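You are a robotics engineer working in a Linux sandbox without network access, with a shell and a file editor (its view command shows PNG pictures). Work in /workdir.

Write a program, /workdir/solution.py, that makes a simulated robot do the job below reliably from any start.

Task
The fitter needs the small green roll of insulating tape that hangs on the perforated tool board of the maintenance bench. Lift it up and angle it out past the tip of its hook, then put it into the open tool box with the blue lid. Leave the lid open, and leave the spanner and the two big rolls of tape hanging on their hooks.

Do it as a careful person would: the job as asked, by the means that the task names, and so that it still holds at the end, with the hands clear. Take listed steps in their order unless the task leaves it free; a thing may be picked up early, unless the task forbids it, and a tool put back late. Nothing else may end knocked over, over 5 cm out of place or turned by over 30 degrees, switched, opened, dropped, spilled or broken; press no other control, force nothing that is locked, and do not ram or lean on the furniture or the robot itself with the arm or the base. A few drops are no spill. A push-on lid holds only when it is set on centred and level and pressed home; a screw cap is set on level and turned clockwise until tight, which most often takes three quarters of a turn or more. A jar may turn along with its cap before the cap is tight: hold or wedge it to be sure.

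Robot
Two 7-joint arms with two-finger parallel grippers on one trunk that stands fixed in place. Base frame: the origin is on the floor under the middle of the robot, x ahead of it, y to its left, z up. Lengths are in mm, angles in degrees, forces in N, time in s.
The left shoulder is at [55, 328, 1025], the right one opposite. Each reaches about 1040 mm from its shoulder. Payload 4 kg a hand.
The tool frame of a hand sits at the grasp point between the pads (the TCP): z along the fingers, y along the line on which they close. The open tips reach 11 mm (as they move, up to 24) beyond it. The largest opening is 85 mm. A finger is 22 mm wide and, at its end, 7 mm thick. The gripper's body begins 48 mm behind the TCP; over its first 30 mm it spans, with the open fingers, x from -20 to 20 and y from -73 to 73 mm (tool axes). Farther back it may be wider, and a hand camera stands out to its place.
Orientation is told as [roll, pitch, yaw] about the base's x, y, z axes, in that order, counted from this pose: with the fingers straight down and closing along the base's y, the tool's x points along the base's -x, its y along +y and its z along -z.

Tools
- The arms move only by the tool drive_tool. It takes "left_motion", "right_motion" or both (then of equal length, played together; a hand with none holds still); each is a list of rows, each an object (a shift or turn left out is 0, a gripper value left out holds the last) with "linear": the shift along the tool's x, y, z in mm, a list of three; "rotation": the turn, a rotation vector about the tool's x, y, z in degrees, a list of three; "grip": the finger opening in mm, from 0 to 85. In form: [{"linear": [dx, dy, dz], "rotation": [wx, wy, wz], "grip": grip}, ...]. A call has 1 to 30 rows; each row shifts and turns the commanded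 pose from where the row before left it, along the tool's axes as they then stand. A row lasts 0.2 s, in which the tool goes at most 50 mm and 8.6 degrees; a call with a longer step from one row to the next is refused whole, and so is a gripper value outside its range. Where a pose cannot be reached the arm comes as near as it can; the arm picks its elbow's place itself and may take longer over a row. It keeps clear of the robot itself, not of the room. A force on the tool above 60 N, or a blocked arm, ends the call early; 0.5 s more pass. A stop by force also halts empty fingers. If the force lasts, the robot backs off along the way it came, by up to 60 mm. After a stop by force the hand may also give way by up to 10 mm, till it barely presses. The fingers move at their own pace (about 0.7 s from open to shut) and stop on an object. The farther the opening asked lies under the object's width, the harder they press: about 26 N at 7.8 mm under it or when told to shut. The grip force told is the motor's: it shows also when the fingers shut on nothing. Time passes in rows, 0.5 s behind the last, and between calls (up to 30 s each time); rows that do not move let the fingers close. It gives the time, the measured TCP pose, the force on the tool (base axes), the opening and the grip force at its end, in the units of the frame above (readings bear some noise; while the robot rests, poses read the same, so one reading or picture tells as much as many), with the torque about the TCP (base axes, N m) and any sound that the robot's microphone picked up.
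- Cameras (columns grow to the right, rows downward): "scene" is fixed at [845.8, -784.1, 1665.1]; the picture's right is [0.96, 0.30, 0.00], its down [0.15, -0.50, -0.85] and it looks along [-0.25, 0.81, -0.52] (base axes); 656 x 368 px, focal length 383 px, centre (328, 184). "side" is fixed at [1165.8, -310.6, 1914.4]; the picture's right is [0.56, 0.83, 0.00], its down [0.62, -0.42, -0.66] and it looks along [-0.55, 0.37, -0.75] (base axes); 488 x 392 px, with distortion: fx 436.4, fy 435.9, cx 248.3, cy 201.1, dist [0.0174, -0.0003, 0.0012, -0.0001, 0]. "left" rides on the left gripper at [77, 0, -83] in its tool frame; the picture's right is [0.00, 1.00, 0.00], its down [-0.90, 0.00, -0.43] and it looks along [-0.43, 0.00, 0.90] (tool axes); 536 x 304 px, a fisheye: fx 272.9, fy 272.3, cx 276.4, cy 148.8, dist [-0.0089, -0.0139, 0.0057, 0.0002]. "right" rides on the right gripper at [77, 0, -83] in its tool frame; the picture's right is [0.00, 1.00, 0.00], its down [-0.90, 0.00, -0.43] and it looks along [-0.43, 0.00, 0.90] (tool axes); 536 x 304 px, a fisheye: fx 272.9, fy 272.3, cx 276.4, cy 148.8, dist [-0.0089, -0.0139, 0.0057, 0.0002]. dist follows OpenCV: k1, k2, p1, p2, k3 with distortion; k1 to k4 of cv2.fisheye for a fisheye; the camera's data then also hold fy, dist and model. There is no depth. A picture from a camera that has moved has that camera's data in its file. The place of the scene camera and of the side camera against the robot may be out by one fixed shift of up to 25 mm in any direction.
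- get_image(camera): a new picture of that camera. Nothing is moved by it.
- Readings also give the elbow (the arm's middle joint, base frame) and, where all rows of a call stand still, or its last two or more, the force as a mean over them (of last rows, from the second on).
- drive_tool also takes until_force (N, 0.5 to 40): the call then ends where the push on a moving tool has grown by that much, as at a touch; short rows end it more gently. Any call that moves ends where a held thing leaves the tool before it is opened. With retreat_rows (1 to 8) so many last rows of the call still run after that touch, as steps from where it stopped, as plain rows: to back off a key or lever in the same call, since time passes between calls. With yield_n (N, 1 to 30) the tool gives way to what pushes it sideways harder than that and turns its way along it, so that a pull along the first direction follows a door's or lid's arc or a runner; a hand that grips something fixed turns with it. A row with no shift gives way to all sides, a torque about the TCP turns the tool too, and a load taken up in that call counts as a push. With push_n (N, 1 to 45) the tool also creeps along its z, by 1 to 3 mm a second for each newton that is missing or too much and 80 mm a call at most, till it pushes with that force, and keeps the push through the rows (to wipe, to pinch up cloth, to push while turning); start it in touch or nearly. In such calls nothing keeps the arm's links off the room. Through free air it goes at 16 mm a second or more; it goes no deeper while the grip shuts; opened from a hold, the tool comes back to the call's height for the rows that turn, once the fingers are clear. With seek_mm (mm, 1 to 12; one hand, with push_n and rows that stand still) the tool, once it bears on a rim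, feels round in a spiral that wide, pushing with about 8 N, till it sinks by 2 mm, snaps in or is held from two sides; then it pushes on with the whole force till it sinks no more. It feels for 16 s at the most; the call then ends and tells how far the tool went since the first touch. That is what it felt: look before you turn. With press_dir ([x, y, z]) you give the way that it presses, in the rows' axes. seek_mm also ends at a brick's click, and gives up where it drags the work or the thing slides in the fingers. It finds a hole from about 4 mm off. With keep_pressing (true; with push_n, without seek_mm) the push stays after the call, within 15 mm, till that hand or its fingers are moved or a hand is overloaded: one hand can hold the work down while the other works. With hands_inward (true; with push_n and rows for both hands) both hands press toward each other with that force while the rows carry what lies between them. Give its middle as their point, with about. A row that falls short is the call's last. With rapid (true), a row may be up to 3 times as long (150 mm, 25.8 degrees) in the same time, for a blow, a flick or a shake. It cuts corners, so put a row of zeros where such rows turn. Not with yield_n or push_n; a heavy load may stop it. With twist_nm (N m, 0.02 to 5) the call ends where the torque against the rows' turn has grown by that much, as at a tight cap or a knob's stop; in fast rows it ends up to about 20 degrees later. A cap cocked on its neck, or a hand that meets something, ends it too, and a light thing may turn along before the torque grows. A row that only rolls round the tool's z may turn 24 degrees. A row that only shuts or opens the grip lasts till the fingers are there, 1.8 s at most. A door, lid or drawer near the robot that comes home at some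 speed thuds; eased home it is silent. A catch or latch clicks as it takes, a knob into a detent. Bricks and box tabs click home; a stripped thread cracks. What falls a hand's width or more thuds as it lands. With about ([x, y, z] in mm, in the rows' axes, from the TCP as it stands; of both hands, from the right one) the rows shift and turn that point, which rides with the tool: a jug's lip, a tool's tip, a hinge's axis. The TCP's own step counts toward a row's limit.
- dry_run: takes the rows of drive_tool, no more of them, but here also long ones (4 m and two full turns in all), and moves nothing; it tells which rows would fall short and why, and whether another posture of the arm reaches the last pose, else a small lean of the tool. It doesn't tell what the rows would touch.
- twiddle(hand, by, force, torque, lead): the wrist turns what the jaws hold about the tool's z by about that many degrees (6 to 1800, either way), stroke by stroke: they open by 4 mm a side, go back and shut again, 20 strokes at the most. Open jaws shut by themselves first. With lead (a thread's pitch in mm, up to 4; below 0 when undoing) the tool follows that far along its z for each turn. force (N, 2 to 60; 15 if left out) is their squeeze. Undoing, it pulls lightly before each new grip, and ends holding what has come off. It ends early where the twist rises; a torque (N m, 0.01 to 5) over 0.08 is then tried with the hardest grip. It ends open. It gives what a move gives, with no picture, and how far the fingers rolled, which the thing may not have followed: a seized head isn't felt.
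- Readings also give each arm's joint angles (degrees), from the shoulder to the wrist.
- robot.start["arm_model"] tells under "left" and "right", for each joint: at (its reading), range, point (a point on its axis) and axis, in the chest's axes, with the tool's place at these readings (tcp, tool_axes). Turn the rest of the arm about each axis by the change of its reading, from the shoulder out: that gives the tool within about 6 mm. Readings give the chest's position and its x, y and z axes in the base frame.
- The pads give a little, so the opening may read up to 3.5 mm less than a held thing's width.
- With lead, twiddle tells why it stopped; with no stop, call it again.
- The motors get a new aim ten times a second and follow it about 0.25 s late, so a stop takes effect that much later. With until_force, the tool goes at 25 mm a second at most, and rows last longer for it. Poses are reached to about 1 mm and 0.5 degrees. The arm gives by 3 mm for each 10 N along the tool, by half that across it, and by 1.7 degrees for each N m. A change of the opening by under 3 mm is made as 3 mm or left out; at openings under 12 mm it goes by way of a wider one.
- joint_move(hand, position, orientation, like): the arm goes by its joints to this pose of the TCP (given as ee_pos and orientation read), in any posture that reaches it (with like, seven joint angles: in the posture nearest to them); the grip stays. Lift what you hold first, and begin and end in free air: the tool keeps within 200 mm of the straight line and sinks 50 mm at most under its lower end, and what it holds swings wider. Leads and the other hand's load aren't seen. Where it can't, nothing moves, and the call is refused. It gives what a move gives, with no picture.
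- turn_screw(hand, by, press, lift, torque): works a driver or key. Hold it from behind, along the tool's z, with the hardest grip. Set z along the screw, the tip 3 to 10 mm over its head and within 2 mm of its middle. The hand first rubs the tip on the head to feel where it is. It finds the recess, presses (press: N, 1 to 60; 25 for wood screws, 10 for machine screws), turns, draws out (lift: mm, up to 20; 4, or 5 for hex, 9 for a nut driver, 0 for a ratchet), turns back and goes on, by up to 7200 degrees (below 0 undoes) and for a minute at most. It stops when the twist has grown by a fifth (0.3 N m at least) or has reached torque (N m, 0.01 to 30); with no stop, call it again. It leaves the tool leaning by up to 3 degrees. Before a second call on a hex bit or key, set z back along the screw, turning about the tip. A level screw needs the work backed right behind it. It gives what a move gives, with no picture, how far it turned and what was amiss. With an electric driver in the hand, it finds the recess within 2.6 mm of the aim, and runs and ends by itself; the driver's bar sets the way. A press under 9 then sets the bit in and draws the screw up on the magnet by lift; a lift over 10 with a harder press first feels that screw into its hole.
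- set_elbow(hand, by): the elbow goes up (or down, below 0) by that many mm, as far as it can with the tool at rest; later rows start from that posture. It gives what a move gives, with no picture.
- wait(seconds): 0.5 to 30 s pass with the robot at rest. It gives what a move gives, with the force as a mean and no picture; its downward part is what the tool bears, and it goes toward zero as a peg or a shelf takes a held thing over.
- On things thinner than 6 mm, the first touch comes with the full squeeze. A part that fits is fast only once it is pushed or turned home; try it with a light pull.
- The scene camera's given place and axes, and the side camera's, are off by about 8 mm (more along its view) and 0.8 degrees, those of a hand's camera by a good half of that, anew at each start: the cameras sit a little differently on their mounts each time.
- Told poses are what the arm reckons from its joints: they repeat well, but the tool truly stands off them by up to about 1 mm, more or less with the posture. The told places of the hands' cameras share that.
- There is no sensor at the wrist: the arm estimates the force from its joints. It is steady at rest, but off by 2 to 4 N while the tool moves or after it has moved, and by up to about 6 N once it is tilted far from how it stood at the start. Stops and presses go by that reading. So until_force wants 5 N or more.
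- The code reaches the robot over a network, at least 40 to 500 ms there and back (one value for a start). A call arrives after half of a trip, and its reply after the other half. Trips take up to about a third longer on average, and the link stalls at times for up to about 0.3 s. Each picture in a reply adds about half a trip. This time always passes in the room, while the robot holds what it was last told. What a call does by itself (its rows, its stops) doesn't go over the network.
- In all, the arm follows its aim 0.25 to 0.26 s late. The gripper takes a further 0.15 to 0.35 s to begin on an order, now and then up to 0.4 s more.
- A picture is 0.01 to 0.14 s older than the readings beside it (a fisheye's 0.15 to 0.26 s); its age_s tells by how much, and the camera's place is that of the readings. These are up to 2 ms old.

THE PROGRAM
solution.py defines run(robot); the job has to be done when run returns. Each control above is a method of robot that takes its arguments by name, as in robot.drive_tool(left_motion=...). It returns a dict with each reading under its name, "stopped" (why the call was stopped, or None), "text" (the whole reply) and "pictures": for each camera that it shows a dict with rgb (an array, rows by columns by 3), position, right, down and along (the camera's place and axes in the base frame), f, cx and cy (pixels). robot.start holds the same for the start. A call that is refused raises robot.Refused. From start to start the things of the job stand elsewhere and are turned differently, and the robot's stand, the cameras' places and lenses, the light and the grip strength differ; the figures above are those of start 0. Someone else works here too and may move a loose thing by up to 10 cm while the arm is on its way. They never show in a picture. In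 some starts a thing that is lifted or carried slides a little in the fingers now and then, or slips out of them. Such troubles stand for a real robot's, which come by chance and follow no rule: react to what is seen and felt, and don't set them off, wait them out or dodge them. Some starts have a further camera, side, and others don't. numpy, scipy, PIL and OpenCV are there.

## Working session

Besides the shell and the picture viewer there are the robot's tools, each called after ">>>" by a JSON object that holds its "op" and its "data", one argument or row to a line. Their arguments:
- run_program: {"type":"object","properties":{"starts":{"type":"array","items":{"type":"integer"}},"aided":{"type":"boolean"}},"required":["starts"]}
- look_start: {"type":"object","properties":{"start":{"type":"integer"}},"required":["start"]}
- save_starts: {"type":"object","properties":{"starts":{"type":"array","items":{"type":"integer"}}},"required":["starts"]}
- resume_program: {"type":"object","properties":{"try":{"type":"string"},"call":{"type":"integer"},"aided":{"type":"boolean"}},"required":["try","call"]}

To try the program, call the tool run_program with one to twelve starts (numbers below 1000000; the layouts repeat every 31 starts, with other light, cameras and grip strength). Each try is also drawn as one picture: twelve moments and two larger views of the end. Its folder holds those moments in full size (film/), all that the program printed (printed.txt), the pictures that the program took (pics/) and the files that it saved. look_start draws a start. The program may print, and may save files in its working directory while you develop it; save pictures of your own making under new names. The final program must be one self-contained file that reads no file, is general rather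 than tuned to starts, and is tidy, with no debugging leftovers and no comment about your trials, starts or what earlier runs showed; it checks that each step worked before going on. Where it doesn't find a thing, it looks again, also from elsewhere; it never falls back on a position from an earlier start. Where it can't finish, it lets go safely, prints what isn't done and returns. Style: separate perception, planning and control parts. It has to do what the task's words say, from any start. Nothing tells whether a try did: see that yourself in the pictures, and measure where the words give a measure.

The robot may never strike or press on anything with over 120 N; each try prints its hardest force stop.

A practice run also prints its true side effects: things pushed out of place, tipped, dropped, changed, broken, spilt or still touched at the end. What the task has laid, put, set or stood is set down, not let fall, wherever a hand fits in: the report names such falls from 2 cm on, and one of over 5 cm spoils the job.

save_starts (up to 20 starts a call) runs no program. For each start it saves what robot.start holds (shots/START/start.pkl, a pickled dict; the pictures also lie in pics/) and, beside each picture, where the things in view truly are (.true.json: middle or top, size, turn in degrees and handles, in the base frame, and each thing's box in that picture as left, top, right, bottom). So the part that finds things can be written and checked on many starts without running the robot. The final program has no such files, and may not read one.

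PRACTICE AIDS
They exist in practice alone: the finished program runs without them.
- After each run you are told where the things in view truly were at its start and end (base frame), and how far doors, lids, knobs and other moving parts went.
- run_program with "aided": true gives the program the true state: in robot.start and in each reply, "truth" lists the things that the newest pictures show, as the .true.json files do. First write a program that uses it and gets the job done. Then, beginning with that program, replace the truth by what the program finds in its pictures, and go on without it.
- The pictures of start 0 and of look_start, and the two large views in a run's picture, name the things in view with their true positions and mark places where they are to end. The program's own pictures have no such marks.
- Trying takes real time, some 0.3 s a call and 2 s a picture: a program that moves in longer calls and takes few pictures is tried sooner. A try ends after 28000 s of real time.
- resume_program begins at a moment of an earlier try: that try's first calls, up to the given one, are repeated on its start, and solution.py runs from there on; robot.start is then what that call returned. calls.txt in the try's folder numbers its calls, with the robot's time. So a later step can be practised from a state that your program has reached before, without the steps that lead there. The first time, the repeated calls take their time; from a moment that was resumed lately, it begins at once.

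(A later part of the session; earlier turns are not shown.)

```bash
cd /workdir; cat src/c_plan.py src/d_control.py
```

```text
# ------------------------------------------------------------------ planning

@dataclass
class World:
    """What is known of the room, and how far sideways it may be off."""
    bench: Pose = None
    box: Pose = None
    bench_doubt: float = 0.0
    box_doubt: float = 0.0

    @property
    def hook(self):
        """The place of the hanging roll's middle, with the bench's axes."""
        return self.bench.shifted(HOOK_OVER_BENCH * UP)

    def over_bench(self, points, margin):
        (x0, y0, _), (x1, _, _) = BENCH_TOP
        local = self.bench.to_local(points)[..., :2]
        return ((local > [x0 + margin, y0 + margin]) & (local < [x1 - margin, 60])).all(-1)

    def over_box(self, point, margin):
        local = np.abs(self.box.to_local(point)[:2])
        return bool((local < [BOX_HALF_LENGTH - margin, BOX_HALF_WIDTH - margin]).all())

    def blocks(self):
        """Obstacles as (frame, low corner, high corner, doubt): bench top, board, the rest."""
        found = [(self.bench, *part, self.bench_doubt) for part in (BENCH_TOP, *BENCH_FITTINGS)]
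        found += [(Pose(np.zeros(3), np.eye(3)), *part, 0.0) for part in ROBOT_STAND]
        x, y, z, wall = BOX_HALF_LENGTH, BOX_HALF_WIDTH, BOX_HEIGHT, BOX_WALL
        walls = (((-x, -y, 0), (wall - x, y, z)), ((x - wall, -y, 0), (x, y, z)),
                 ((-x, -y - 8, 0), (x, wall - y, z)), ((-x, y - wall, 0), (x, y + 8, z)))
        found += [(self.box, *part, self.box_doubt) for part in walls]
        return found + [(self.box @ LID, *part, self.box_doubt) for part in LID_PARTS]


class Arm:
    """Kinematics of one arm, for many postures (rows of joint angles) at once."""
    TURN_WEIGHT = 250.0   # mm that count as much as a radian
    LINK_BALLS = 15

    def __init__(self, start, hand):
        model = start["arm_model"][hand]
        chest = Pose(np.array(start["chest position"]), np.array(start["chest axes"]).T)
        self.rest = np.array(model["at"])
        self.low, self.high = np.array(model["range"]).T
        self.points = chest.to_base(model["point"])
        self.axes = unit(np.array(model["axis"]) @ chest.R.T)
        tool_axes = Rotation.from_matrix(np.array(model["tool_axes"]).T).as_matrix()
        self.tool = chest @ Pose(np.array(model["tcp"]), tool_axes)
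        self.crosses = np.array([np.cross(np.eye(3), axis) for axis in self.axes])

    def chain(self, postures):
        """The joints' points and axes, and the tool's place and axes."""
        angles = np.radians(np.atleast_2d(postures) - self.rest)[:, :, None, None]
        turns = (np.eye(3) + np.sin(angles) * self.crosses
                 + (1 - np.cos(angles)) * (self.crosses @ self.crosses))
        spin, shift, points, axes = np.eye(3), 0.0, [], []
        for j, (point, axis) in enumerate(zip(self.points, self.axes)):
            moved = spin @ point + shift
            spin = spin @ turns[:, j]
            shift = moved - spin @ point
            points.append(np.broadcast_to(moved, shift.shape))
            axes.append(spin @ axis)
        return (np.stack(points, 1), np.stack(axes, 1),
                spin @ self.tool.p + shift, spin @ self.tool.R)

    def pose(self, posture):
        _, _, p, R = self.chain(posture)
        return Pose(p[0], R[0])

    def within_reach(self, pose):
        wrist = pose.to_base([0, 0, -310])
        return np.linalg.norm(wrist - self.points[1]) < 732

    def solve(self, p, R, postures, rounds):
        """Lead the postures to the tool poses by least joint motion; tell which got there."""
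        postures = np.array(postures, float)
        for _ in range(rounds):
            points, axes, at_p, at_R = self.chain(postures)
            spin = Rotation.from_matrix(R @ at_R.transpose(0, 2, 1)).as_rotvec()
            error = np.c_[p - at_p, self.TURN_WEIGHT * spin]
            effect = np.concatenate(
                [np.cross(axes, at_p[:, None] - points), self.TURN_WEIGHT * axes], 2)
            damping = (25 + 0.02 * (error ** 2).sum(1))[:, None, None] * np.eye(6)
            pull = np.linalg.solve(effect.transpose(0, 2, 1) @ effect + damping, error[..., None])
            step = np.degrees(effect @ pull)[..., 0]
            step *= 25 / np.maximum(25, np.abs(step).max(1, keepdims=True))
            postures = np.clip(postures + step, self.low + 3, self.high - 3)
        return postures, np.linalg.norm(error, axis=1) < 1.5

    def balls(self, postures, hold=None):
        """Middles and radii of balls that cover the arm: links, hand, fingers, held roll."""
        points, axes, p, R = self.chain(postures)
        shoulder, elbow, wrist = points[:, 1:2], points[:, 3:4], points[:, 5:6]
        upper = shoulder + np.linspace(0.25, 0.88, 6)[:, None] * (elbow - shoulder)
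        fore = elbow + np.linspace(0.17, 0.85, 5)[:, None] * (wrist - elbow)
        sides = np.array([[-24.0], [24.0]])
        housings = [elbow + sides * axes[:, 3:4], wrist + sides * axes[:, 5:6]]
        local = hand_balls(hold)
        hand = p[:, None] + local[:, :3] @ R.transpose(0, 2, 1)
        radii = np.r_[[52] * 6, 54, 50, 46, 46, 46, 54, 54, 44, 44, local[:, 3]]
        return np.concatenate([upper, fore, *housings, hand], 1), radii

    def base_balls(self):
        middles = self.points[1] - np.arange(0, 300, 60)[:, None] * UP
        return middles, np.full(len(middles), 55.0)


@dataclass
class Hold:
    """How the roll lies in the tool frame: its middle, and its axis away from the hand."""
    centre: np.ndarray
    axis: np.ndarray

    @staticmethod
    def slanted(slant, overreach):
        """A grip across the roll, with the fingers slanted from its axis by so many degrees,
        and their foremost corner so far beyond the roll's middle plane."""
        sin, cos = np.sin(np.radians(slant)), np.cos(np.radians(slant))
        axis, across = np.array([-sin, 0, cos]), np.array([cos, 0, sin])
        corner = np.array([-PAD_HALF_WIDTH, 0, FINGERTIP_REACH])
        aside = np.interp(slant, (0, 35, 55), (PAD_HALF_WIDTH, 3, -2))
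        return Hold(corner - overreach * axis + aside * across, axis)

    def tool_pose(self, centre, axis, lean):
        """The tool pose for a roll at centre, with the wrist on the side that lean points to."""
        own_lean = unit(np.cross(self.axis, [0, 1, 0]))
        own = np.c_[self.axis, own_lean, np.cross(self.axis, own_lean)]
        lean = unit(lean - axis * (lean @ axis))
        R = np.c_[axis, lean, np.cross(axis, lean)] @ own.T
        return Pose(centre - R @ self.centre, R)

    def lowest(self, tool):
        """The height of the lowest point of the roll and the fingertips."""
        upright = abs(tool.R[2] @ self.axis)
        roll = (tool.to_base(self.centre)[2] - ROLL_HALF_WIDTH * upright
                - ROLL_RADIUS * np.sqrt(max(0.0, 1 - upright ** 2)))
        return min(roll, lowest_fingertip(tool))


def lowest_fingertip(tool):
    tips = grid((-PAD_HALF_WIDTH, PAD_HALF_WIDTH), (-38, 38), [FINGERTIP_REACH])
    return tool.to_base(tips)[:, 2].min()


def hand_balls(hold):
    roll = np.empty((0, 4)) if hold is None else [[*hold.centre, ROLL_RADIUS + 1]]
    return np.r_[HAND_BALLS, FINGER_BALLS, roll]


def unhooking_poses(hook, hold, lean):
    """Two poses to look from, the grip, the way off the hook, and a step back."""
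    along, inward, _ = hook.R.T
    grip = hold.tool_pose(hook.p, inward, lean)
    back = -unit(grip.R[:, 2] + 0.2 * inward)
    poses = [grip.shifted(distance * back) for distance in (140, 70, 0)]
    for out, up, tilt in UNHOOKING:
        tilting = turn(along, -tilt)
        poses.append(hold.tool_pose(hook.p - out * inward + up * UP,
                                    tilting @ inward, tilting @ lean))
    return poses + [poses[-1].shifted(60 * back)]


def lifting_poses(roll, hold, lean):
    """Two poses to look from, the grip, and the way up, for a roll that lies loose."""
    grip = hold.tool_pose(roll.centre, roll.axis, lean)
    back = -unit(grip.R[:, 2] - 0.5 * UP)
    return [grip.shifted(distance * back) for distance in (150, 70, 0, 70, 150)]


@dataclass
class Route:
    """Tool poses to pass on straight lines, and the arm's posture at each."""
    hand: str
    poses: list
    hold: Hold = None
    lean: np.ndarray = None
    merit: float = 0.0
    gap: float = 0.0
    postures: np.ndarray = None


class Planner:
    """Finds postures and paths for one arm that keep clear of the room and the robot."""
    LEVERS = np.array([1.0, 1.0, 0.7, 0.7, 0.35, 0.35, 0.12])   # how far each joint swings the arm

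    def __init__(self, hand, arm, posture, hold, world, rng, other_balls):
        self.hand, self.arm, self.posture, self.hold = hand, arm, posture, hold
        self.world, self.rng, self.other_balls = world, rng, other_balls
        frames, low, high, doubt = zip(*world.blocks())
        low, high = np.array(low, float).ravel(), np.array(high, float).ravel()
        self.block_axes = np.concatenate([frame.R for frame in frames], 1)
        self.block_middles = np.concatenate([f.p @ f.R for f in frames]) + (low + high) / 2
        self.block_halves = ((high - low) / 2
                             + np.repeat(doubt, 3) * np.linalg.norm(self.block_axes[:2], axis=0))

    # -- clearance

    def room_gaps(self, middles, radii):
        """The gap between each ball and each block."""
        beyond = np.abs(middles @ self.block_axes - self.block_middles) - self.block_halves
        x, y, z = beyond[..., 0::3], beyond[..., 1::3], beyond[..., 2::3]
        outside = np.sqrt(np.maximum(x, 0) ** 2 + np.maximum(y, 0) ** 2 + np.maximum(z, 0) ** 2)
        return outside + np.minimum(np.maximum(np.maximum(x, y), z), 0) - radii[:, None]

    @staticmethod
    def ball_gap(middles, radii, other_middles, other_radii):
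        squares = ((middles ** 2).sum(-1)[..., None] + (other_middles ** 2).sum(-1)[..., None, :]
                   - 2 * middles @ np.swapaxes(other_middles, -1, -2))
        return (np.sqrt(np.maximum(squares, 0)) - radii[:, None] - other_radii).min((1, 2))

    def gap(self, postures, at_work=False):
        """The least clearance in each posture. At work the hand is let near bench and board,
        and the links get more room, since the arm then picks its elbow's place itself."""
        links, tips = Arm.LINK_BALLS, Arm.LINK_BALLS + len(HAND_BALLS)
        middles, radii = self.arm.balls(postures, self.hold)
        room = self.room_gaps(middles, radii)
        if at_work:
            room[:, tips:, :2] = np.inf
            room[:, links:, 0] = 3 * (room[:, links:, 0] - BOX_FLOOR)
            room[:, links:, 1] += self.world.bench_doubt
            room[:, :links] -= 8
        hand = middles[:, links:], radii[links:]
        return np.min([room.min((1, 2)),
                       self.ball_gap(middles, radii, *self.other_balls) - 15,
                       self.ball_gap(*hand, *self.arm.base_balls()) - 15,
                       self.ball_gap(*hand, middles[:, :4], radii[:4]) - 15], 0)

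    def ease(self, postures):
        """Degrees that the joints have in reserve, the elbow's against a stretched arm."""
        reserve = np.minimum(postures - self.arm.low, self.arm.high - postures)
        reserve[:, 3] = np.minimum(reserve[:, 3], (postures[:, 3] - 12) * 0.6)
        return reserve.min(1)

    def distance(self, postures, other):
        return np.linalg.norm((postures - other) * self.LEVERS, axis=-1)

    # -- routes of straight lines

    def rank(self, routes, seeds, enough_gap=35.0, thrift=0.05):
        """Give the routes (all of one length) postures; return the workable ones, best first."""
        if not routes:
            return []
        places = np.array([[pose.p for pose in route.poses] for route in routes])
        axes = np.array([[pose.R for pose in route.poses] for route in routes])
        which = np.repeat(np.arange(len(routes)), seeds)
        first = self.rng.uniform(0.8 * self.arm.low, 0.8 * self.arm.high, (len(which), 7))
        first[:, 3] = self.rng.uniform(40, 110, len(which))
        first[::seeds] = self.posture
        first, keep = self.arm.solve(places[which, 0], axes[which, 0], first, 40)
        trail, gap, ease = first[:, None], self.gap(first, True), self.ease(first)
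        swing = np.zeros(len(first))
        for k in range(1, places.shape[1] + 1):
            keep = keep & (gap > 0) & (ease > 4) & (swing < 40)
            which, trail, gap, ease, swing = (a[keep] for a in (which, trail, gap, ease, swing))
            if k == places.shape[1] or not len(which):
                break
            after, keep = self.arm.solve(places[which, k], axes[which, k], trail[:, -1], 7)
            gap, ease = np.minimum(gap, self.gap(after, True)), np.minimum(ease, self.ease(after))
            swing = np.maximum(swing, np.abs(after - trail[:, -1]).max(1))
            trail = np.concatenate([trail, after[:, None]], 1)
        merit = (np.array([route.merit for route in routes])[which]
                 + np.minimum(gap, enough_gap) + np.minimum(ease, 22) - 0.5 * np.maximum(swing, 15)
                 - thrift * self.distance(trail[:, 0], self.posture))
        return [replace(routes[which[i]], postures=trail[i], merit=merit[i], gap=gap[i])
                for i in np.argsort(-merit)]

    def hook_routes(self):
        """Ways to take the roll from its hook."""
        hook, routes = self.world.hook, []
        for slant, rise, side in grid((35, 40, 45, 50, 55), range(-30, 31, 10), (-1, 1)):
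            hold = Hold.slanted(slant, overreach=9.5)
            lean = hook.R @ [side * np.cos(np.radians(rise)), 0, np.sin(np.radians(rise))]
            poses = unhooking_poses(hook, hold, lean)
            if all(map(self.arm.within_reach, poses)):
                merit = -0.4 * (slant - 35) - 0.25 * abs(rise)
                routes.append(Route(self.hand, poses, hold, lean, merit))
        return self.rank(routes, seeds=30)

    def lifting_routes(self, roll):
        """Ways to take up a roll that lies or stands loose."""
        across = unit(np.cross(roll.axis, [0.6, 0.8, 0] if abs(roll.axis[2]) > 0.7 else UP))
        routes = []
        for sign, slant, heading in grid((1, -1), (0, 18, 35, 45, 55), range(0, 360, 15)):
            hold = Hold.slanted(slant, overreach=5.5)
            lean = turn(roll.axis, heading) @ across
            poses = lifting_poses(Roll(roll.centre, sign * roll.axis), hold, lean)
            if (poses[2].R[2, 2] < -0.5 and lowest_fingertip(poses[2]) > self.world.bench.p[2] + 2
                    and all(map(self.arm.within_reach, poses))):
                merit = -0.2 * slant - 30 * abs(poses[2].R[2, 1])
                routes.append(Route(self.hand, poses, hold, lean, merit))
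        return self.rank(routes, seeds=10)

    def laying_routes(self, spots):
        """Ways to lower the held roll, lying nearly flat, onto one of the spots."""
        hold, balls = self.hold, hand_balls(self.hold)
        heights = np.array([170, 128, 85, 42, 0])
        routes = []
        for yaw, pitch, bank in grid(range(0, 360, 15), (-12, 0, 12, 22, 30), range(-20, 21, 10)):
            lean, aside, _ = turn(UP, yaw).T
            tilting = turn(aside, -pitch) @ turn(lean, bank)
            pose = hold.tool_pose(np.zeros(3), -tilting @ UP, tilting @ lean)
            pose = pose.shifted(-hold.lowest(pose) * UP)
            settling = pose.to_base(hold.centre)[2] - ROLL_HALF_WIDTH
            if settling > 14:
                continue
            middles = (pose.to_base(balls[:, :3]) + heights[:, None, None] * UP
                       + spots[:, None, None])
            gaps = self.room_gaps(middles, balls[:, 3])[..., 1:].min((1, 2, 3))
            for spot, gap in zip(spots[gaps > 0], gaps[gaps > 0]):
                poses = [pose.shifted(spot + height * UP) for height in heights]
                if self.arm.within_reach(poses[0]) and self.arm.within_reach(poses[-1]):
                    routes.append(Route(self.hand, poses, hold, merit=-0.6 * settling, gap=gap))
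        routes.sort(key=lambda r: -(r.merit + min(r.gap, 35) + self.rng.uniform(0, 12)))
        return self.rank(routes[:120], 10) or self.rank(routes[120:600], 10)

    def box_routes(self):
        spots = grid(range(-140, 141, 35), range(-48, 49, 12), [BOX_FLOOR])
        return self.laying_routes(self.world.box.to_base(spots))

    def bench_routes(self, taker):
        """Ways to lay the roll on a free part of the bench, if possible within easy reach of
        the arm that is to take it."""
        spots = self.world.bench.to_base(grid(range(-420, 121, 45), range(-600, -99, 45), [0]))
        x, y, _ = self.world.box.to_local(spots).T
        spots = spots[(np.abs(x) > BOX_HALF_LENGTH + 90) | (y < -BOX_HALF_WIDTH - 90)
                      | (y > BOX_HALF_WIDTH + 210)]
        reach = np.linalg.norm(spots[:, :2] - taker.points[1, :2], axis=1)
        for farthest in (660, 760, 860, np.inf):
            routes = self.laying_routes(spots[(reach > 300) & (reach < farthest)])
            if routes and (routes[0].gap > 20 or farthest == np.inf):
                return routes
        return []

    def viewpoints(self, eye, mount, points, toward, cone, distances):
        """Poses that show the points to the hand camera (a View; its place in the tool frame),
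        from within a cone about toward."""
        target, routes = points.mean(0), []
        for _ in range(500):
            spread = np.tan(np.radians(cone)) * np.sqrt(self.rng.uniform())
            outward = unit(toward + spread * unit(np.cross(toward, self.rng.normal(size=3))))
            distance = self.rng.uniform(*distances)
            right = unit(np.cross(outward, self.rng.normal(size=3)))
            axes = np.c_[right, np.cross(-outward, right), -outward] @ turn([1, 0, 0], -9)
            camera = Pose(target + distance * outward, axes)
            column, row = (eye.project_local(camera.to_local(points)) / eye.size).T
            shown = np.mean((np.abs(column - 0.5) < 0.44) & (row > 0.04) & (row < 0.62))
            pose = camera @ mount.inverse()
            if shown > 0.6 and self.arm.within_reach(pose):
                merit = 80 * (shown - 1) - 0.04 * distance + 25 * outward @ toward
                routes.append(Route(self.hand, [pose], merit=merit))
        return self.rank(routes, seeds=3, enough_gap=50, thrift=0.25)

    def parking(self, busy_middles, busy_radii):
        """A posture, near the present one, that is out of the way of the other arm's work."""
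        spreads = self.rng.uniform(5, 45, (1500, 1))
        tries = np.clip(self.posture + spreads * self.rng.normal(size=(1500, 7)),
                        self.arm.low + 15, self.arm.high - 15)
        middles, radii = self.arm.balls(tries)
        apart = self.ball_gap(middles, radii, busy_middles, busy_radii)
        sound = (middles[..., 0].min(1) > -60) & (middles[..., 2].min(1) > BENCH_HEIGHT + 120)
        merit = (np.minimum(apart, 130) + 2 * np.minimum(self.gap(tries), 60)
                 - 0.4 * self.distance(tries, self.posture))
        return tries[np.argmax(np.where(sound, merit, -np.inf))]

    # -- paths in joint space

    def between(self, a, b):
        return np.linspace(a, b, int(self.distance(a, b) / 1.3) + 2)

    def path_to(self, goal):
        """Postures that lead to the goal on straight lines in joint space, or None."""
        ends = np.array([self.posture, goal])
        end_gaps = self.gap(ends) - 2
        carried = self.hold is not None and self.world.over_bench(self.arm.chain(ends)[2], 20).all()
        for wanted, growth in ((70, 2.0), (45, 1.2), (28, 0.7), (12, 0.4)):
            def free(postures):
                near_ends = end_gaps + growth * self.distance(postures[:, None], ends)
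                good = self.gap(postures) >= np.minimum(wanted, near_ends.min(1))
                if carried:
                    good &= self.world.over_bench(self.arm.chain(postures)[2], 20)
                return good

            path = self.search(ends, free)
            if path is not None:
                return self.legs(self.shorten(path, free))
        return None

    def search(self, ends, free, rounds=350):
        """Grow a tree of free moves from either end until they meet."""
        def grow(tree, target, longest):
            nodes, parents = tree
            nearest = int(np.argmin(self.distance(np.array(nodes), target)))
            line = self.between(nodes[nearest], target)
            good = free(line[:longest])
            count = len(good) if good.all() else int(np.argmin(good))
            if count > 1:
                nodes.append(line[count - 1])
                parents.append(nearest)
            return count == len(line), count > 1

        def branch(tree):
            nodes, parents = tree
            chain = [len(nodes) - 1]
            while chain[-1] > 0:
                chain.append(parents[chain[-1]])
            return [nodes[k] for k in chain]

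        if free(self.between(*ends)).all():
            return list(ends)
        trees = [([end], [0]) for end in ends]
        for k in range(rounds):
            one, other = trees[k % 2], trees[1 - k % 2]
            target = (ends[0] + self.rng.uniform() * (ends[1] - ends[0])
                      + self.rng.normal(size=7) * (15 + 45 * k / rounds))
            target = np.clip(target, self.arm.low + 6, self.arm.high - 6)
            if grow(one, target, 20)[1] and grow(other, one[0][-1], None)[0]:
                return branch(trees[0])[::-1] + branch(trees[1])[1:]
        return None

    def shorten(self, path, free):
        for _ in range(60):
            if len(path) < 3:
                break
            i, j = np.sort(self.rng.choice(len(path) - 1, 2, replace=False))
            a, b = (path[k] + self.rng.uniform() * (path[k + 1] - path[k]) for k in (i, j))
            if free(self.between(a, b)).all():
                path = path[:i + 1] + [a, b] + path[j + 1:]
        kept = [0]
        while kept[-1] < len(path) - 1:
            kept.append(next((k for k in range(len(path) - 1, kept[-1] + 1, -1)
                              if free(self.between(path[kept[-1]], path[k])).all()), kept[-1] + 1))
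        return [path[k] for k in kept]

    def legs(self, path):
        """Cut the path's lines until the tool goes nearly straight on each."""
        stops = []
        for a, b in zip(path, path[1:]):
            places = self.arm.chain(np.linspace(a, b, 15))[2]
            bow = np.linalg.norm(places - np.linspace(places[0], places[-1], 15), axis=1).max()
            sag = min(places[0, 2], places[-1, 2]) - places[:, 2].min()
            straight = bow < 90 and sag < 25 and np.abs(a - b).max() < 120
            stops += [b] if straight else self.legs([a, (a + b) / 2, b])
        return stops


# ------------------------------------------------------------------- control

class Control:
    """Moves the arms and keeps the newest readings."""

    def __init__(self, robot):
        self.robot, self.readings = robot, robot.start

    def call(self, name, **arguments):
        try:
            reply = getattr(self.robot, name)(**arguments)
        except self.robot.Refused as refusal:
            raise Trouble(f"{name} was refused: {refusal}") from None
        if "left_ee_pos" in reply:
            self.readings = reply
        return reply

    def pose(self, hand):
        turning = Rotation.from_euler("xyz", self.readings[hand + "_orientation"], degrees=True)
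        return Pose(np.array(self.readings[hand + "_ee_pos"]), turning.as_matrix() @ FINGERS_DOWN)

    def posture(self, hand):
        return np.array(self.readings[hand + "_joint angles"])

    def opening(self, hand):
        return self.readings[hand + "_opening"]

    def force(self, hand):
        return np.array(self.readings[hand + "_wrist_force"])

    def settle(self):
        self.call("wait", seconds=0.5)

    def picture(self, camera):
        return self.call("get_image", camera=camera)["pictures"][camera]

    def grip(self, hand, opening):
        self.call("drive_tool", **{hand + "_motion": [{"grip": opening}, {}, {}]})

    def glide(self, hand, poses, step=20.0, angle=4.0, until_force=None):
        """Pass the poses on straight lines; tell why the move was stopped, or None."""
        at, rows = self.pose(hand), []
        for goal in poses:
            for pose in at.line_to(goal, step, angle):
                rows.append({"linear": at.to_local(pose.p).tolist(),
                             "rotation": at.turn_to(pose).tolist()})
                at = pose
        guard = {} if until_force is None else {"until_force": until_force}
        for first in range(0, len(rows), 30):
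            motion = {hand + "_motion": rows[first:first + 30]}
            stopped = self.call("drive_tool", **motion, **guard)["stopped"]
            if stopped:
                return stopped
        return None

    def swing(self, hand, pose, posture):
        """Go by the joints; tell why the move was stopped, or None."""
        angles = Rotation.from_matrix(pose.R @ FINGERS_DOWN).as_euler("xyz", degrees=True)
        return self.call("joint_move", hand=hand, position=pose.p.tolist(),
                         orientation=angles.tolist(), like=posture.tolist())["stopped"]
```

```bash
cd /workdir; cat src/e_job.py debug.py build.sh
```

```text
# ----------------------------------------------------------------------- job

OPEN, SQUEEZE, LET_GO = 85.0, 48.0, 76.0     # openings asked for
HELD_OPENINGS = (54.0, 65.0)                 # openings read with the roll between the pads
ROUGH_DOUBT, FINE_DOUBT = 35.0, 5.0          # of the fixed cameras, and of the hand cameras
LEAST_BOX_GAP = 4.0


class Job:
    """Looks, plans and moves step by step, and checks each step."""

    def __init__(self, robot):
        self.control = Control(robot)
        self.arms = {hand: Arm(robot.start, hand) for hand in HANDS}
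        self.fixed_cameras = [name for name in robot.start["pictures"] if name not in HANDS]
        self.eyes = {hand: View(robot.start["pictures"][hand]) for hand in HANDS}
        self.mounts = {hand: self.control.pose(hand).inverse() @ self.eyes[hand].camera
                       for hand in HANDS}
        self.camera_shifts = {}
        self.box_as_seen = {}
        self.holds = dict.fromkeys(HANDS)
        self.world = World()
        self.rng = np.random.default_rng(0)

    # -- means

    def balls(self, hand):
        """The balls that cover an arm as it stands, with its base."""
        middles, radii = self.arms[hand].balls(self.control.posture(hand), self.holds[hand])
        base_middles, base_radii = self.arms[hand].base_balls()
        return np.r_[middles[0], base_middles], np.r_[radii, base_radii]

    def planner(self, hand, hold=None, world=None, alone=False):
        """A planner for the arm as it stands; alone, it counts on the other one making way."""
        other = other_hand(hand)
        return Planner(hand, self.arms[hand], self.control.posture(hand), hold or self.holds[hand],
                       world or self.world, self.rng,
                       self.arms[other].base_balls() if alone else self.balls(other))

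    def view(self, camera, picture=None):
        """A new picture; that of a hand camera with its place set right by the pads."""
        middles, radii = (np.concatenate(part) for part in zip(*map(self.balls, HANDS)))
        view = View(picture or self.control.picture(camera), (middles, radii + 3))
        if camera in self.camera_shifts:
            view.camera = view.camera.shifted(self.control.pose(camera).R @ self.camera_shifts[camera])
        return view

    def hand_view(self, hand, calibrate=False):
        self.control.settle()
        picture = self.control.picture(hand)
        if calibrate and self.control.opening(hand) > OPEN - 2:
            shift = camera_shift(View(picture), self.control.pose(hand), self.control.opening(hand))
            if shift is not None:
                self.camera_shifts[hand] = shift
        return self.view(hand, picture)

    def travel(self, hand, posture):
        """Take the arm to a posture on a path that is clear."""
        stops = self.planner(hand).path_to(posture)
        if stops is None:
            raise Trouble(f"no clear path for the {hand} arm")
        for stop in stops:
            stopped = self.control.swing(hand, self.arms[hand].pose(stop), stop)
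            self.check_grip(hand)
            if stopped or np.abs(self.control.posture(hand) - stop).max() > 15:
                raise Trouble(f"the {hand} arm did not get where it should: {stopped}")

    def begin(self, route):
        """Move the other arm out of the route's way, and this one to its beginning."""
        other = other_hand(route.hand)
        middles, radii = self.arms[route.hand].balls(route.postures)
        busy = middles.reshape(-1, 3), np.tile(radii, len(middles))
        if Planner.ball_gap(middles, radii, *self.balls(other)).min() < 70:
            self.travel(other, self.planner(other).parking(*busy))
        self.travel(route.hand, route.postures[0])

    def check_grip(self, hand):
        low, high = HELD_OPENINGS
        if self.holds[hand] is not None and not low < self.control.opening(hand) < high:
            self.holds[hand] = None
            raise Trouble("the roll has slipped out of the fingers")

    # -- looking

    def look_from_afar(self, hands, points, toward, cone, distances):
        """Take the camera that gets there most easily to where it shows the points."""
        routes = [route for hand in hands for route in self.planner(hand).viewpoints(
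            self.eyes[hand], self.mounts[hand], points, toward, cone, distances)[:1]]
        if not routes:
            raise Trouble("no place to look from")
        route = max(routes, key=lambda r: r.merit)
        self.travel(route.hand, route.postures[0])
        return route.hand, self.hand_view(route.hand, calibrate=route.hand not in self.camera_shifts)

    def sweep(self, hand):
        """Pictures from a hand that turns on the spot, feeling its way, and then turns back."""
        home, passed, views = self.control.pose(hand), [], []
        for pitch, yaw in ((30, 0), (60, 0), (60, 35), (60, -35)):
            pose = Pose(home.p + 80 * UP, turn(UP, yaw) @ turn([0, 1, 0], -pitch) @ home.R)
            if self.control.glide(hand, [pose], until_force=8):
                break
            passed.append(pose)
            views.append(self.hand_view(hand))
        self.control.glide(hand, passed[::-1] + [home], until_force=15)
        return views

    def survey(self):
        """Find the bench and the box roughly, without going near them."""
        views = [self.view(name, picture)
                 for name, picture in self.control.robot.start["pictures"].items()]
        for hand in (*HANDS[::-1], None):
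            bench = find_bench(views)
            box = bench and find_box(views, bench)
            if box:
                self.world = World(bench, box, ROUGH_DOUBT, ROUGH_DOUBT)
                return
            if hand:
                views += self.sweep(hand) + [self.view(name) for name in self.fixed_cameras]
        raise Trouble("the roll or the tool box was not found")

    def hanging_roll(self, view, reach, doubt):
        """Measure the roll on its hook, and set the bench frame by it."""
        hook = self.world.hook
        roll = fit_roll(view, hook.p, reach, hook.R[:, 1], axis_doubt=4)
        if roll is None or abs(roll.centre[2] - hook.p[2]) > 20:
            raise Trouble("the roll is not seen on its hook")
        place = [*roll.centre[:2], self.world.bench.p[2]]
        self.world = replace(self.world, bench=Pose(np.array(place), hook.R), bench_doubt=doubt)
        return Pose(roll.centre, hook.R)

    def inspect_hook(self):
        hook = self.world.hook
        points = hook.to_base(grid((-70, 70), [0], (-70, 70)))
        _, view = self.look_from_afar(HANDS, points, -hook.R[:, 1], 58, (300, 520))
        self.hanging_roll(view, reach=110, doubt=2.5 * FINE_DOUBT)

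    def inspect_box(self):
        """Measure the box with a hand camera, and note how the fixed cameras see it."""
        box = self.world.box
        points = (box @ LID).to_base(grid((-200, 0, 200), (0, 208), (-50, 0)))
        _, view = self.look_from_afar(HANDS, points, unit(UP - 0.25 * box.R[:, 1]), 50, (330, 560))
        box, seen = fit_box(view, box, self.world.box_doubt + 25)
        if seen < 0.5:
            views = [view] + [self.view(name) for name in self.fixed_cameras]
            box = find_box(views, self.world.bench) or self.world.box
            self.world = replace(self.world, box=box, box_doubt=ROUGH_DOUBT)
            box, seen = fit_box(view, box, 50)
            if seen < 0.5:
                raise Trouble("the tool box is not seen well")
        self.world = replace(self.world, box=box, box_doubt=FINE_DOUBT)
        self.box_as_seen = {name: fit_box(self.view(name), box, 50)[0] for name in self.fixed_cameras}

    def box_has_moved(self):
        """Ask the fixed cameras; where they see it elsewhere, take that as a rough place."""
        for name, before in self.box_as_seen.items():
            view = self.view(name)
            now = moved_box(view, before)
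            if now is not None:
                box = self.world.box
                box = Pose.upright(box.p + now.p - before.p, box.yaw + now.yaw - before.yaw)
                self.world = replace(self.world, box=box, box_doubt=ROUGH_DOUBT)
                self.box_as_seen = {}
                return True
        return False

    def know_box(self):
        if self.world.box_doubt > FINE_DOUBT or self.box_has_moved():
            self.inspect_box()

    def inspect_hold(self, hand):
        """See how the roll lies in the fingers now."""
        view, tool, hold = self.hand_view(hand), self.control.pose(hand), self.holds[hand]
        self.check_grip(hand)
        roll = fit_roll(view, tool.to_base(hold.centre), 35, tool.R @ hold.axis, axis_doubt=15)
        if roll is not None:
            axis = tool.R.T @ roll.axis
            self.holds[hand] = Hold(tool.to_local(roll.centre), axis * np.sign(axis @ hold.axis))
        return self.holds[hand]

    def find_loose_roll(self):
        """Measure the roll where it has come to lie, on the bench or in the box."""
        world = self.world
        areas = world.bench.to_base(grid((-250, 100, 400), (-150, -480), [0]))
        for area in (None, world.box.p, *areas):
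            try:
                if area is None:
                    views = [self.view(name) for name in (*self.fixed_cameras, *HANDS)]
                else:
                    points = area + grid((-130, 130), (-130, 130), [0])
                    views = [self.look_from_afar(HANDS, points, UP, 45, (450, 700))[1]]
                for place in loose_sightings(views, world):
                    roll = self.inspect_loose_roll(place)
                    if roll is not None:
                        return roll
            except Trouble as trouble:
                print(f"While looking for the roll: {trouble}.")
        raise Trouble("the roll was not found")

    def inspect_loose_roll(self, place):
        points = place + grid((-60, 60), (-60, 60), [0])
        _, view = self.look_from_afar(HANDS, points, UP, 50, (260, 480))
        return fit_roll(view, place, 130)

    # -- taking

    def choose(self, routes_of):
        """The best way to take the roll, an arm that can also put it into the box first."""
        choices = []
        for hand in HANDS:
            routes = routes_of(self.planner(hand, alone=True))
            for route in distinct_holds(routes)[:3]:
                laying = self.planner(hand, route.hold, alone=True).box_routes()
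                direct = laying and laying[0].gap > LEAST_BOX_GAP + 2
                choices.append((route.merit + (laying[0].merit + 30 if direct else 0), route))
                if direct and laying[0].gap > 15:
                    break
        if not choices:
            raise Trouble("the roll is out of reach")
        return max(choices, key=lambda choice: choice[0])[1]

    def seize(self, route, poses):
        """From the nearer pose to look from, go around the roll and grip it."""
        hand = route.hand
        stopped = self.control.glide(hand, [poses[2]], step=5, until_force=8)
        if not stopped:
            self.control.grip(hand, SQUEEZE)
            low, high = HELD_OPENINGS
            if low < self.control.opening(hand) < high:
                self.holds[hand] = route.hold
                return
            self.control.grip(hand, OPEN)
        self.control.glide(hand, [poses[1], poses[0]], step=10)
        raise Trouble(f"the fingers did not get hold of the roll: {stopped or 'wrong width'}")

    def take_from_hook(self):
        route = self.choose(Planner.hook_routes)
        hand = route.hand
        self.control.grip(hand, OPEN)
        self.begin(route)
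        hook = self.hanging_roll(self.hand_view(hand, calibrate=True), 45, FINE_DOUBT)
        if self.control.glide(hand, unhooking_poses(hook, route.hold, route.lean)[1:2], step=12):
            raise Trouble("the hand was stopped on its way to the hook")
        hook = self.hanging_roll(self.hand_view(hand, calibrate=True), 20, FINE_DOUBT)
        poses = unhooking_poses(hook, route.hold, route.lean)
        self.seize(route, [pose.shifted(1.5 * UP) for pose in poses])
        self.unhook(hand, poses)

    def unhook(self, hand, poses):
        """Lift the roll and angle it out; where it catches, give way to the hook and go on."""
        grip, way_out, relief = poses[2], poses[3:-1], 0.0
        done = 0
        for _ in range(4):
            before = self.control.force(hand)
            ahead = [pose.shifted(relief * UP) for pose in way_out[done:]]
            stopped = self.control.glide(hand, ahead, step=4, angle=2.5, until_force=8)
            if not stopped or self.control.opening(hand) < HELD_OPENINGS[0]:
                self.control.glide(hand, poses[-1:], step=12)
                self.check_grip(hand)
                return
            at = self.control.pose(hand).p - relief * UP
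            done = max(0, int(np.argmin([np.linalg.norm(pose.p - at) for pose in way_out])) - 1)
            relief += 3.5 * np.sign(self.control.force(hand)[2] - before[2])
        self.control.glide(hand, way_out[done::-1] + [grip], step=4, angle=2.5, until_force=15)
        self.control.grip(hand, OPEN)
        self.holds[hand] = None
        self.control.glide(hand, [poses[1], poses[0]], step=10)
        raise Trouble("the roll caught on its hook and was hung back")

    def take_up(self, roll):
        route = self.choose(lambda planner: planner.lifting_routes(roll))
        hand = route.hand
        self.control.grip(hand, OPEN)
        self.begin(route)
        roll = Roll(roll.centre, route.poses[2].R @ route.hold.axis)
        for reach in (45, 25):
            seen = fit_roll(self.hand_view(hand, calibrate=True), roll.centre, reach, roll.axis)
            if seen is None:
                raise Trouble("the roll is no longer where it lay")
            roll = resting(seen, roll.axis, self.world.bench.p[2])
            poses = lifting_poses(roll, route.hold, route.lean)
            if self.control.glide(hand, poses[1:2], step=12):
                raise Trouble("the hand was stopped on its way to the roll")
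        self.seize(route, poses)
        self.control.glide(hand, poses[3:], step=12)
        self.check_grip(hand)

    # -- laying

    def lay(self, route):
        """From the route's beginning lower the roll till it touches, let go and rise again."""
        hand, top, bottom = route.hand, route.poses[0], route.poses[-1]
        floor = route.hold.lowest(bottom)
        hold = self.inspect_hold(hand)
        if np.linalg.norm(hold.centre - route.hold.centre) > 8 or hold.axis @ route.hold.axis < 0.98:
            raise Trouble("the roll has shifted in the fingers")
        bottom = bottom.shifted((floor - hold.lowest(bottom)) * UP)
        stopped = self.control.glide(hand, [bottom.shifted(10 * UP)], step=6, until_force=8)
        if not stopped:
            self.control.glide(hand, [bottom.shifted(-6 * UP)], step=1.2, until_force=5)
        arrived = self.control.pose(hand).p[2] < bottom.p[2] + 12
        if arrived:
            self.control.grip(hand, LET_GO)
            self.holds[hand] = None
        self.control.glide(hand, [self.control.pose(hand).shifted(25 * UP)], step=6)
        self.control.glide(hand, [top], step=15)
        self.check_grip(hand)
        if not arrived:
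            self.world = replace(self.world, box_doubt=ROUGH_DOUBT)
            raise Trouble(f"the hand was stopped on its way down: {stopped}")
        self.control.grip(hand, OPEN)
        return bottom.to_base(hold.centre)

    def lay_on_bench(self, hand):
        routes = self.planner(hand, alone=True).bench_routes(self.arms[other_hand(hand)])
        if not routes:
            raise Trouble("no free place on the bench")
        self.begin(routes[0])
        return self.lay(routes[0])

    def deliver(self, hand):
        """Lay the roll into the box; where this arm can't, on the bench for the other one."""
        self.know_box()
        self.inspect_hold(hand)
        routes = self.planner(hand, alone=True).box_routes()
        if not routes or routes[0].gap < LEAST_BOX_GAP:
            return self.lay_on_bench(hand)
        self.begin(routes[0])
        if self.box_has_moved():
            raise Trouble("the tool box has been moved")
        return self.lay(routes[0])

    # -- the whole

    def holder(self):
        return next((hand for hand in HANDS if self.holds[hand] is not None), None)

    def still_hanging(self):
        try:
            self.inspect_hook()
        except Trouble:
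            return False
        return True

    def advance(self):
        """Do what is next; tell whether the roll is seen to lie in the box."""
        hand = self.holder()
        if hand is None:
            hanging = self.still_hanging()
            self.know_box()
            if hanging:
                self.take_from_hook()
                return False
            roll = self.find_loose_roll()
        else:
            place = self.deliver(hand)
            roll = (fit_roll(self.hand_view(hand, calibrate=True), place, 90)
                    or self.find_loose_roll())
        if self.world.over_box(roll.centre, 15) and roll.centre[2] < self.world.box.p[2] + 70:
            return True
        self.take_up(resting(roll, roll.axis, self.world.bench.p[2]))
        return False

    def let_go_safely(self):
        hand = self.holder()
        for _ in range(2):
            try:
                if self.holder() is not None:
                    self.lay_on_bench(hand)
            except Trouble as trouble:
                print(f"While putting the roll down: {trouble}.")

    def do(self):
        self.survey()
        setbacks = 0
        for _ in range(20):
            try:
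                if self.advance():
                    return
            except Trouble as trouble:
                print(f"Setback: {trouble}.")
                setbacks += 1
                if setbacks == 8:
                    break
        self.let_go_safely()
        raise Trouble("too many setbacks")


def other_hand(hand):
    return HANDS[hand == "left"]


def distinct_holds(routes):
    """Of routes that are sorted by merit, the best for each slant of the grip."""
    best = {}
    for route in routes:
        best.setdefault(round(route.hold.axis[0], 2), route)
    return list(best.values())


def run(robot):
    try:
        Job(robot).do()
        print("Done: the roll lies in the tool box.")
    except Trouble as trouble:
        print(f"Not done: the roll is not in the tool box ({trouble}).")


# ======== development hooks ========
import pickle, functools, time, traceback
np.set_printoptions(precision=1, suppress=True, linewidth=200)
LOG = []; TRUTH = {}; JOB = [None]
def _truth(reply, clock):
    for t in reply.get('truth') or []:
        old = TRUTH.get(t['name'])
        if t['name'] == 'tool box' and old and np.abs(np.array(old['centre']) - t['centre']).max() > 1:
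            print('   !! BOX MOVED', clock, old['centre'], old['yaw'], '->', t['centre'], t['yaw'])
        TRUTH[t['name']] = t
_call = Control.call
def call(self, name, **a):
    if not TRUTH: _truth(self.robot.start, 0)
    r = _call(self, name, **a); _truth(r, self.readings['clock']); R = self.readings
    if name == 'get_image':
        LOG.append(dict(cam=a['camera'], pic=r['pictures'][a['camera']], truth=dict(TRUTH), stack=[f.name for f in traceback.extract_stack()], read={k: v for k, v in R.items() if k not in ('pictures', 'text', 'truth')}))
    elif name != 'wait':
        h = a.get('hand') or ('left' if 'left_motion' in a else 'right')
        dev = ' dq %.1f' % np.abs(self.posture(h) - a['like']).max() if 'like' in a else ''
        print('   %.1f %s %s' % (R['clock'], name[:5], h[0]), self.pose(h).p, 'q', self.posture(h).round(), 'F', self.force(h), 'o', self.opening(h), dev, 'gap %.0f' % JOB[0].planner(h).gap(self.posture(h))[0] if JOB[0].world.box else '', r['stopped'] or '', r.get('sound') or '')
    return r
Control.call = call
def _wrap(name):
    f = getattr(Job, name)
    @functools.wraps(f)
    def g(self, *a, **k):
        JOB[0] = self
        if name in ('begin', 'lay'): r = a[0]; print(name, r.hand, 'gap %.0f merit %.0f' % (r.gap, r.merit), 'slant %.0f' % np.degrees(np.arccos(r.hold.axis[2])), 'z', r.poses[2].R[:, 2] * 10, 'qend', r.postures[-1].round())
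        out = f(self, *a, **k); w = self.world; t = TRUTH.get('insulating tape'); b = TRUTH.get('tool box'); m = ''
        if name == 'hanging_roll': m = ('err %s yaw %.1f' % (w.bench.R.T @ (out.p - t['centre']), wrapped(w.bench.yaw - t['yaw'] + 170)) if t else str(out.p)) + ' shifts %s' % self.camera_shifts
        if name in ('survey', 'inspect_box'): m = 'box err %s %.1f' % (turn(UP, b['yaw']).T[:2] @ (w.box.p - b['centre']), wrapped(w.box.yaw - b['yaw'])) if b else '%s %.1f' % (w.box.p, w.box.yaw)
        if name == 'inspect_hold': m = 'c %s ax %s' % (out.centre, out.axis * 10) + (' true %s' % self.control.pose(a[0]).to_local(t['centre']) if t else '')
        if name in ('box_has_moved', 'find_loose_roll', 'inspect_loose_roll'): m = str(out)
        if name == 'lay' and t: m = 'true %s tilt %s' % (t['centre'], t['tilt'])
        if m: print(name, m)
        return out
    setattr(Job, name, g)
for _n in 'survey hanging_roll inspect_box inspect_hold box_has_moved begin lay find_loose_roll inspect_loose_roll'.split(): _wrap(_n)
_run = run
def run(robot):
    import sys
    out = sys.stdout
    class Tee:
        def __init__(s): s.f = open('full.txt', 'w')
        def write(s, x):
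            s.f.write(x); s.f.flush()
            if x.startswith(('Setback', 'Done', 'Not done', 'While')): out.write(x + '\n')
        def flush(s): out.flush()
    sys.stdout = Tee()
    try: _run(robot)
    finally:
        sys.stdout = out
        pickle.dump(LOG, open('log.pkl', 'wb'))
#!/bin/bash
cd /workdir; cat src/[a-e]_*.py > sol.py; cat sol.py "$@" > solution.py
```

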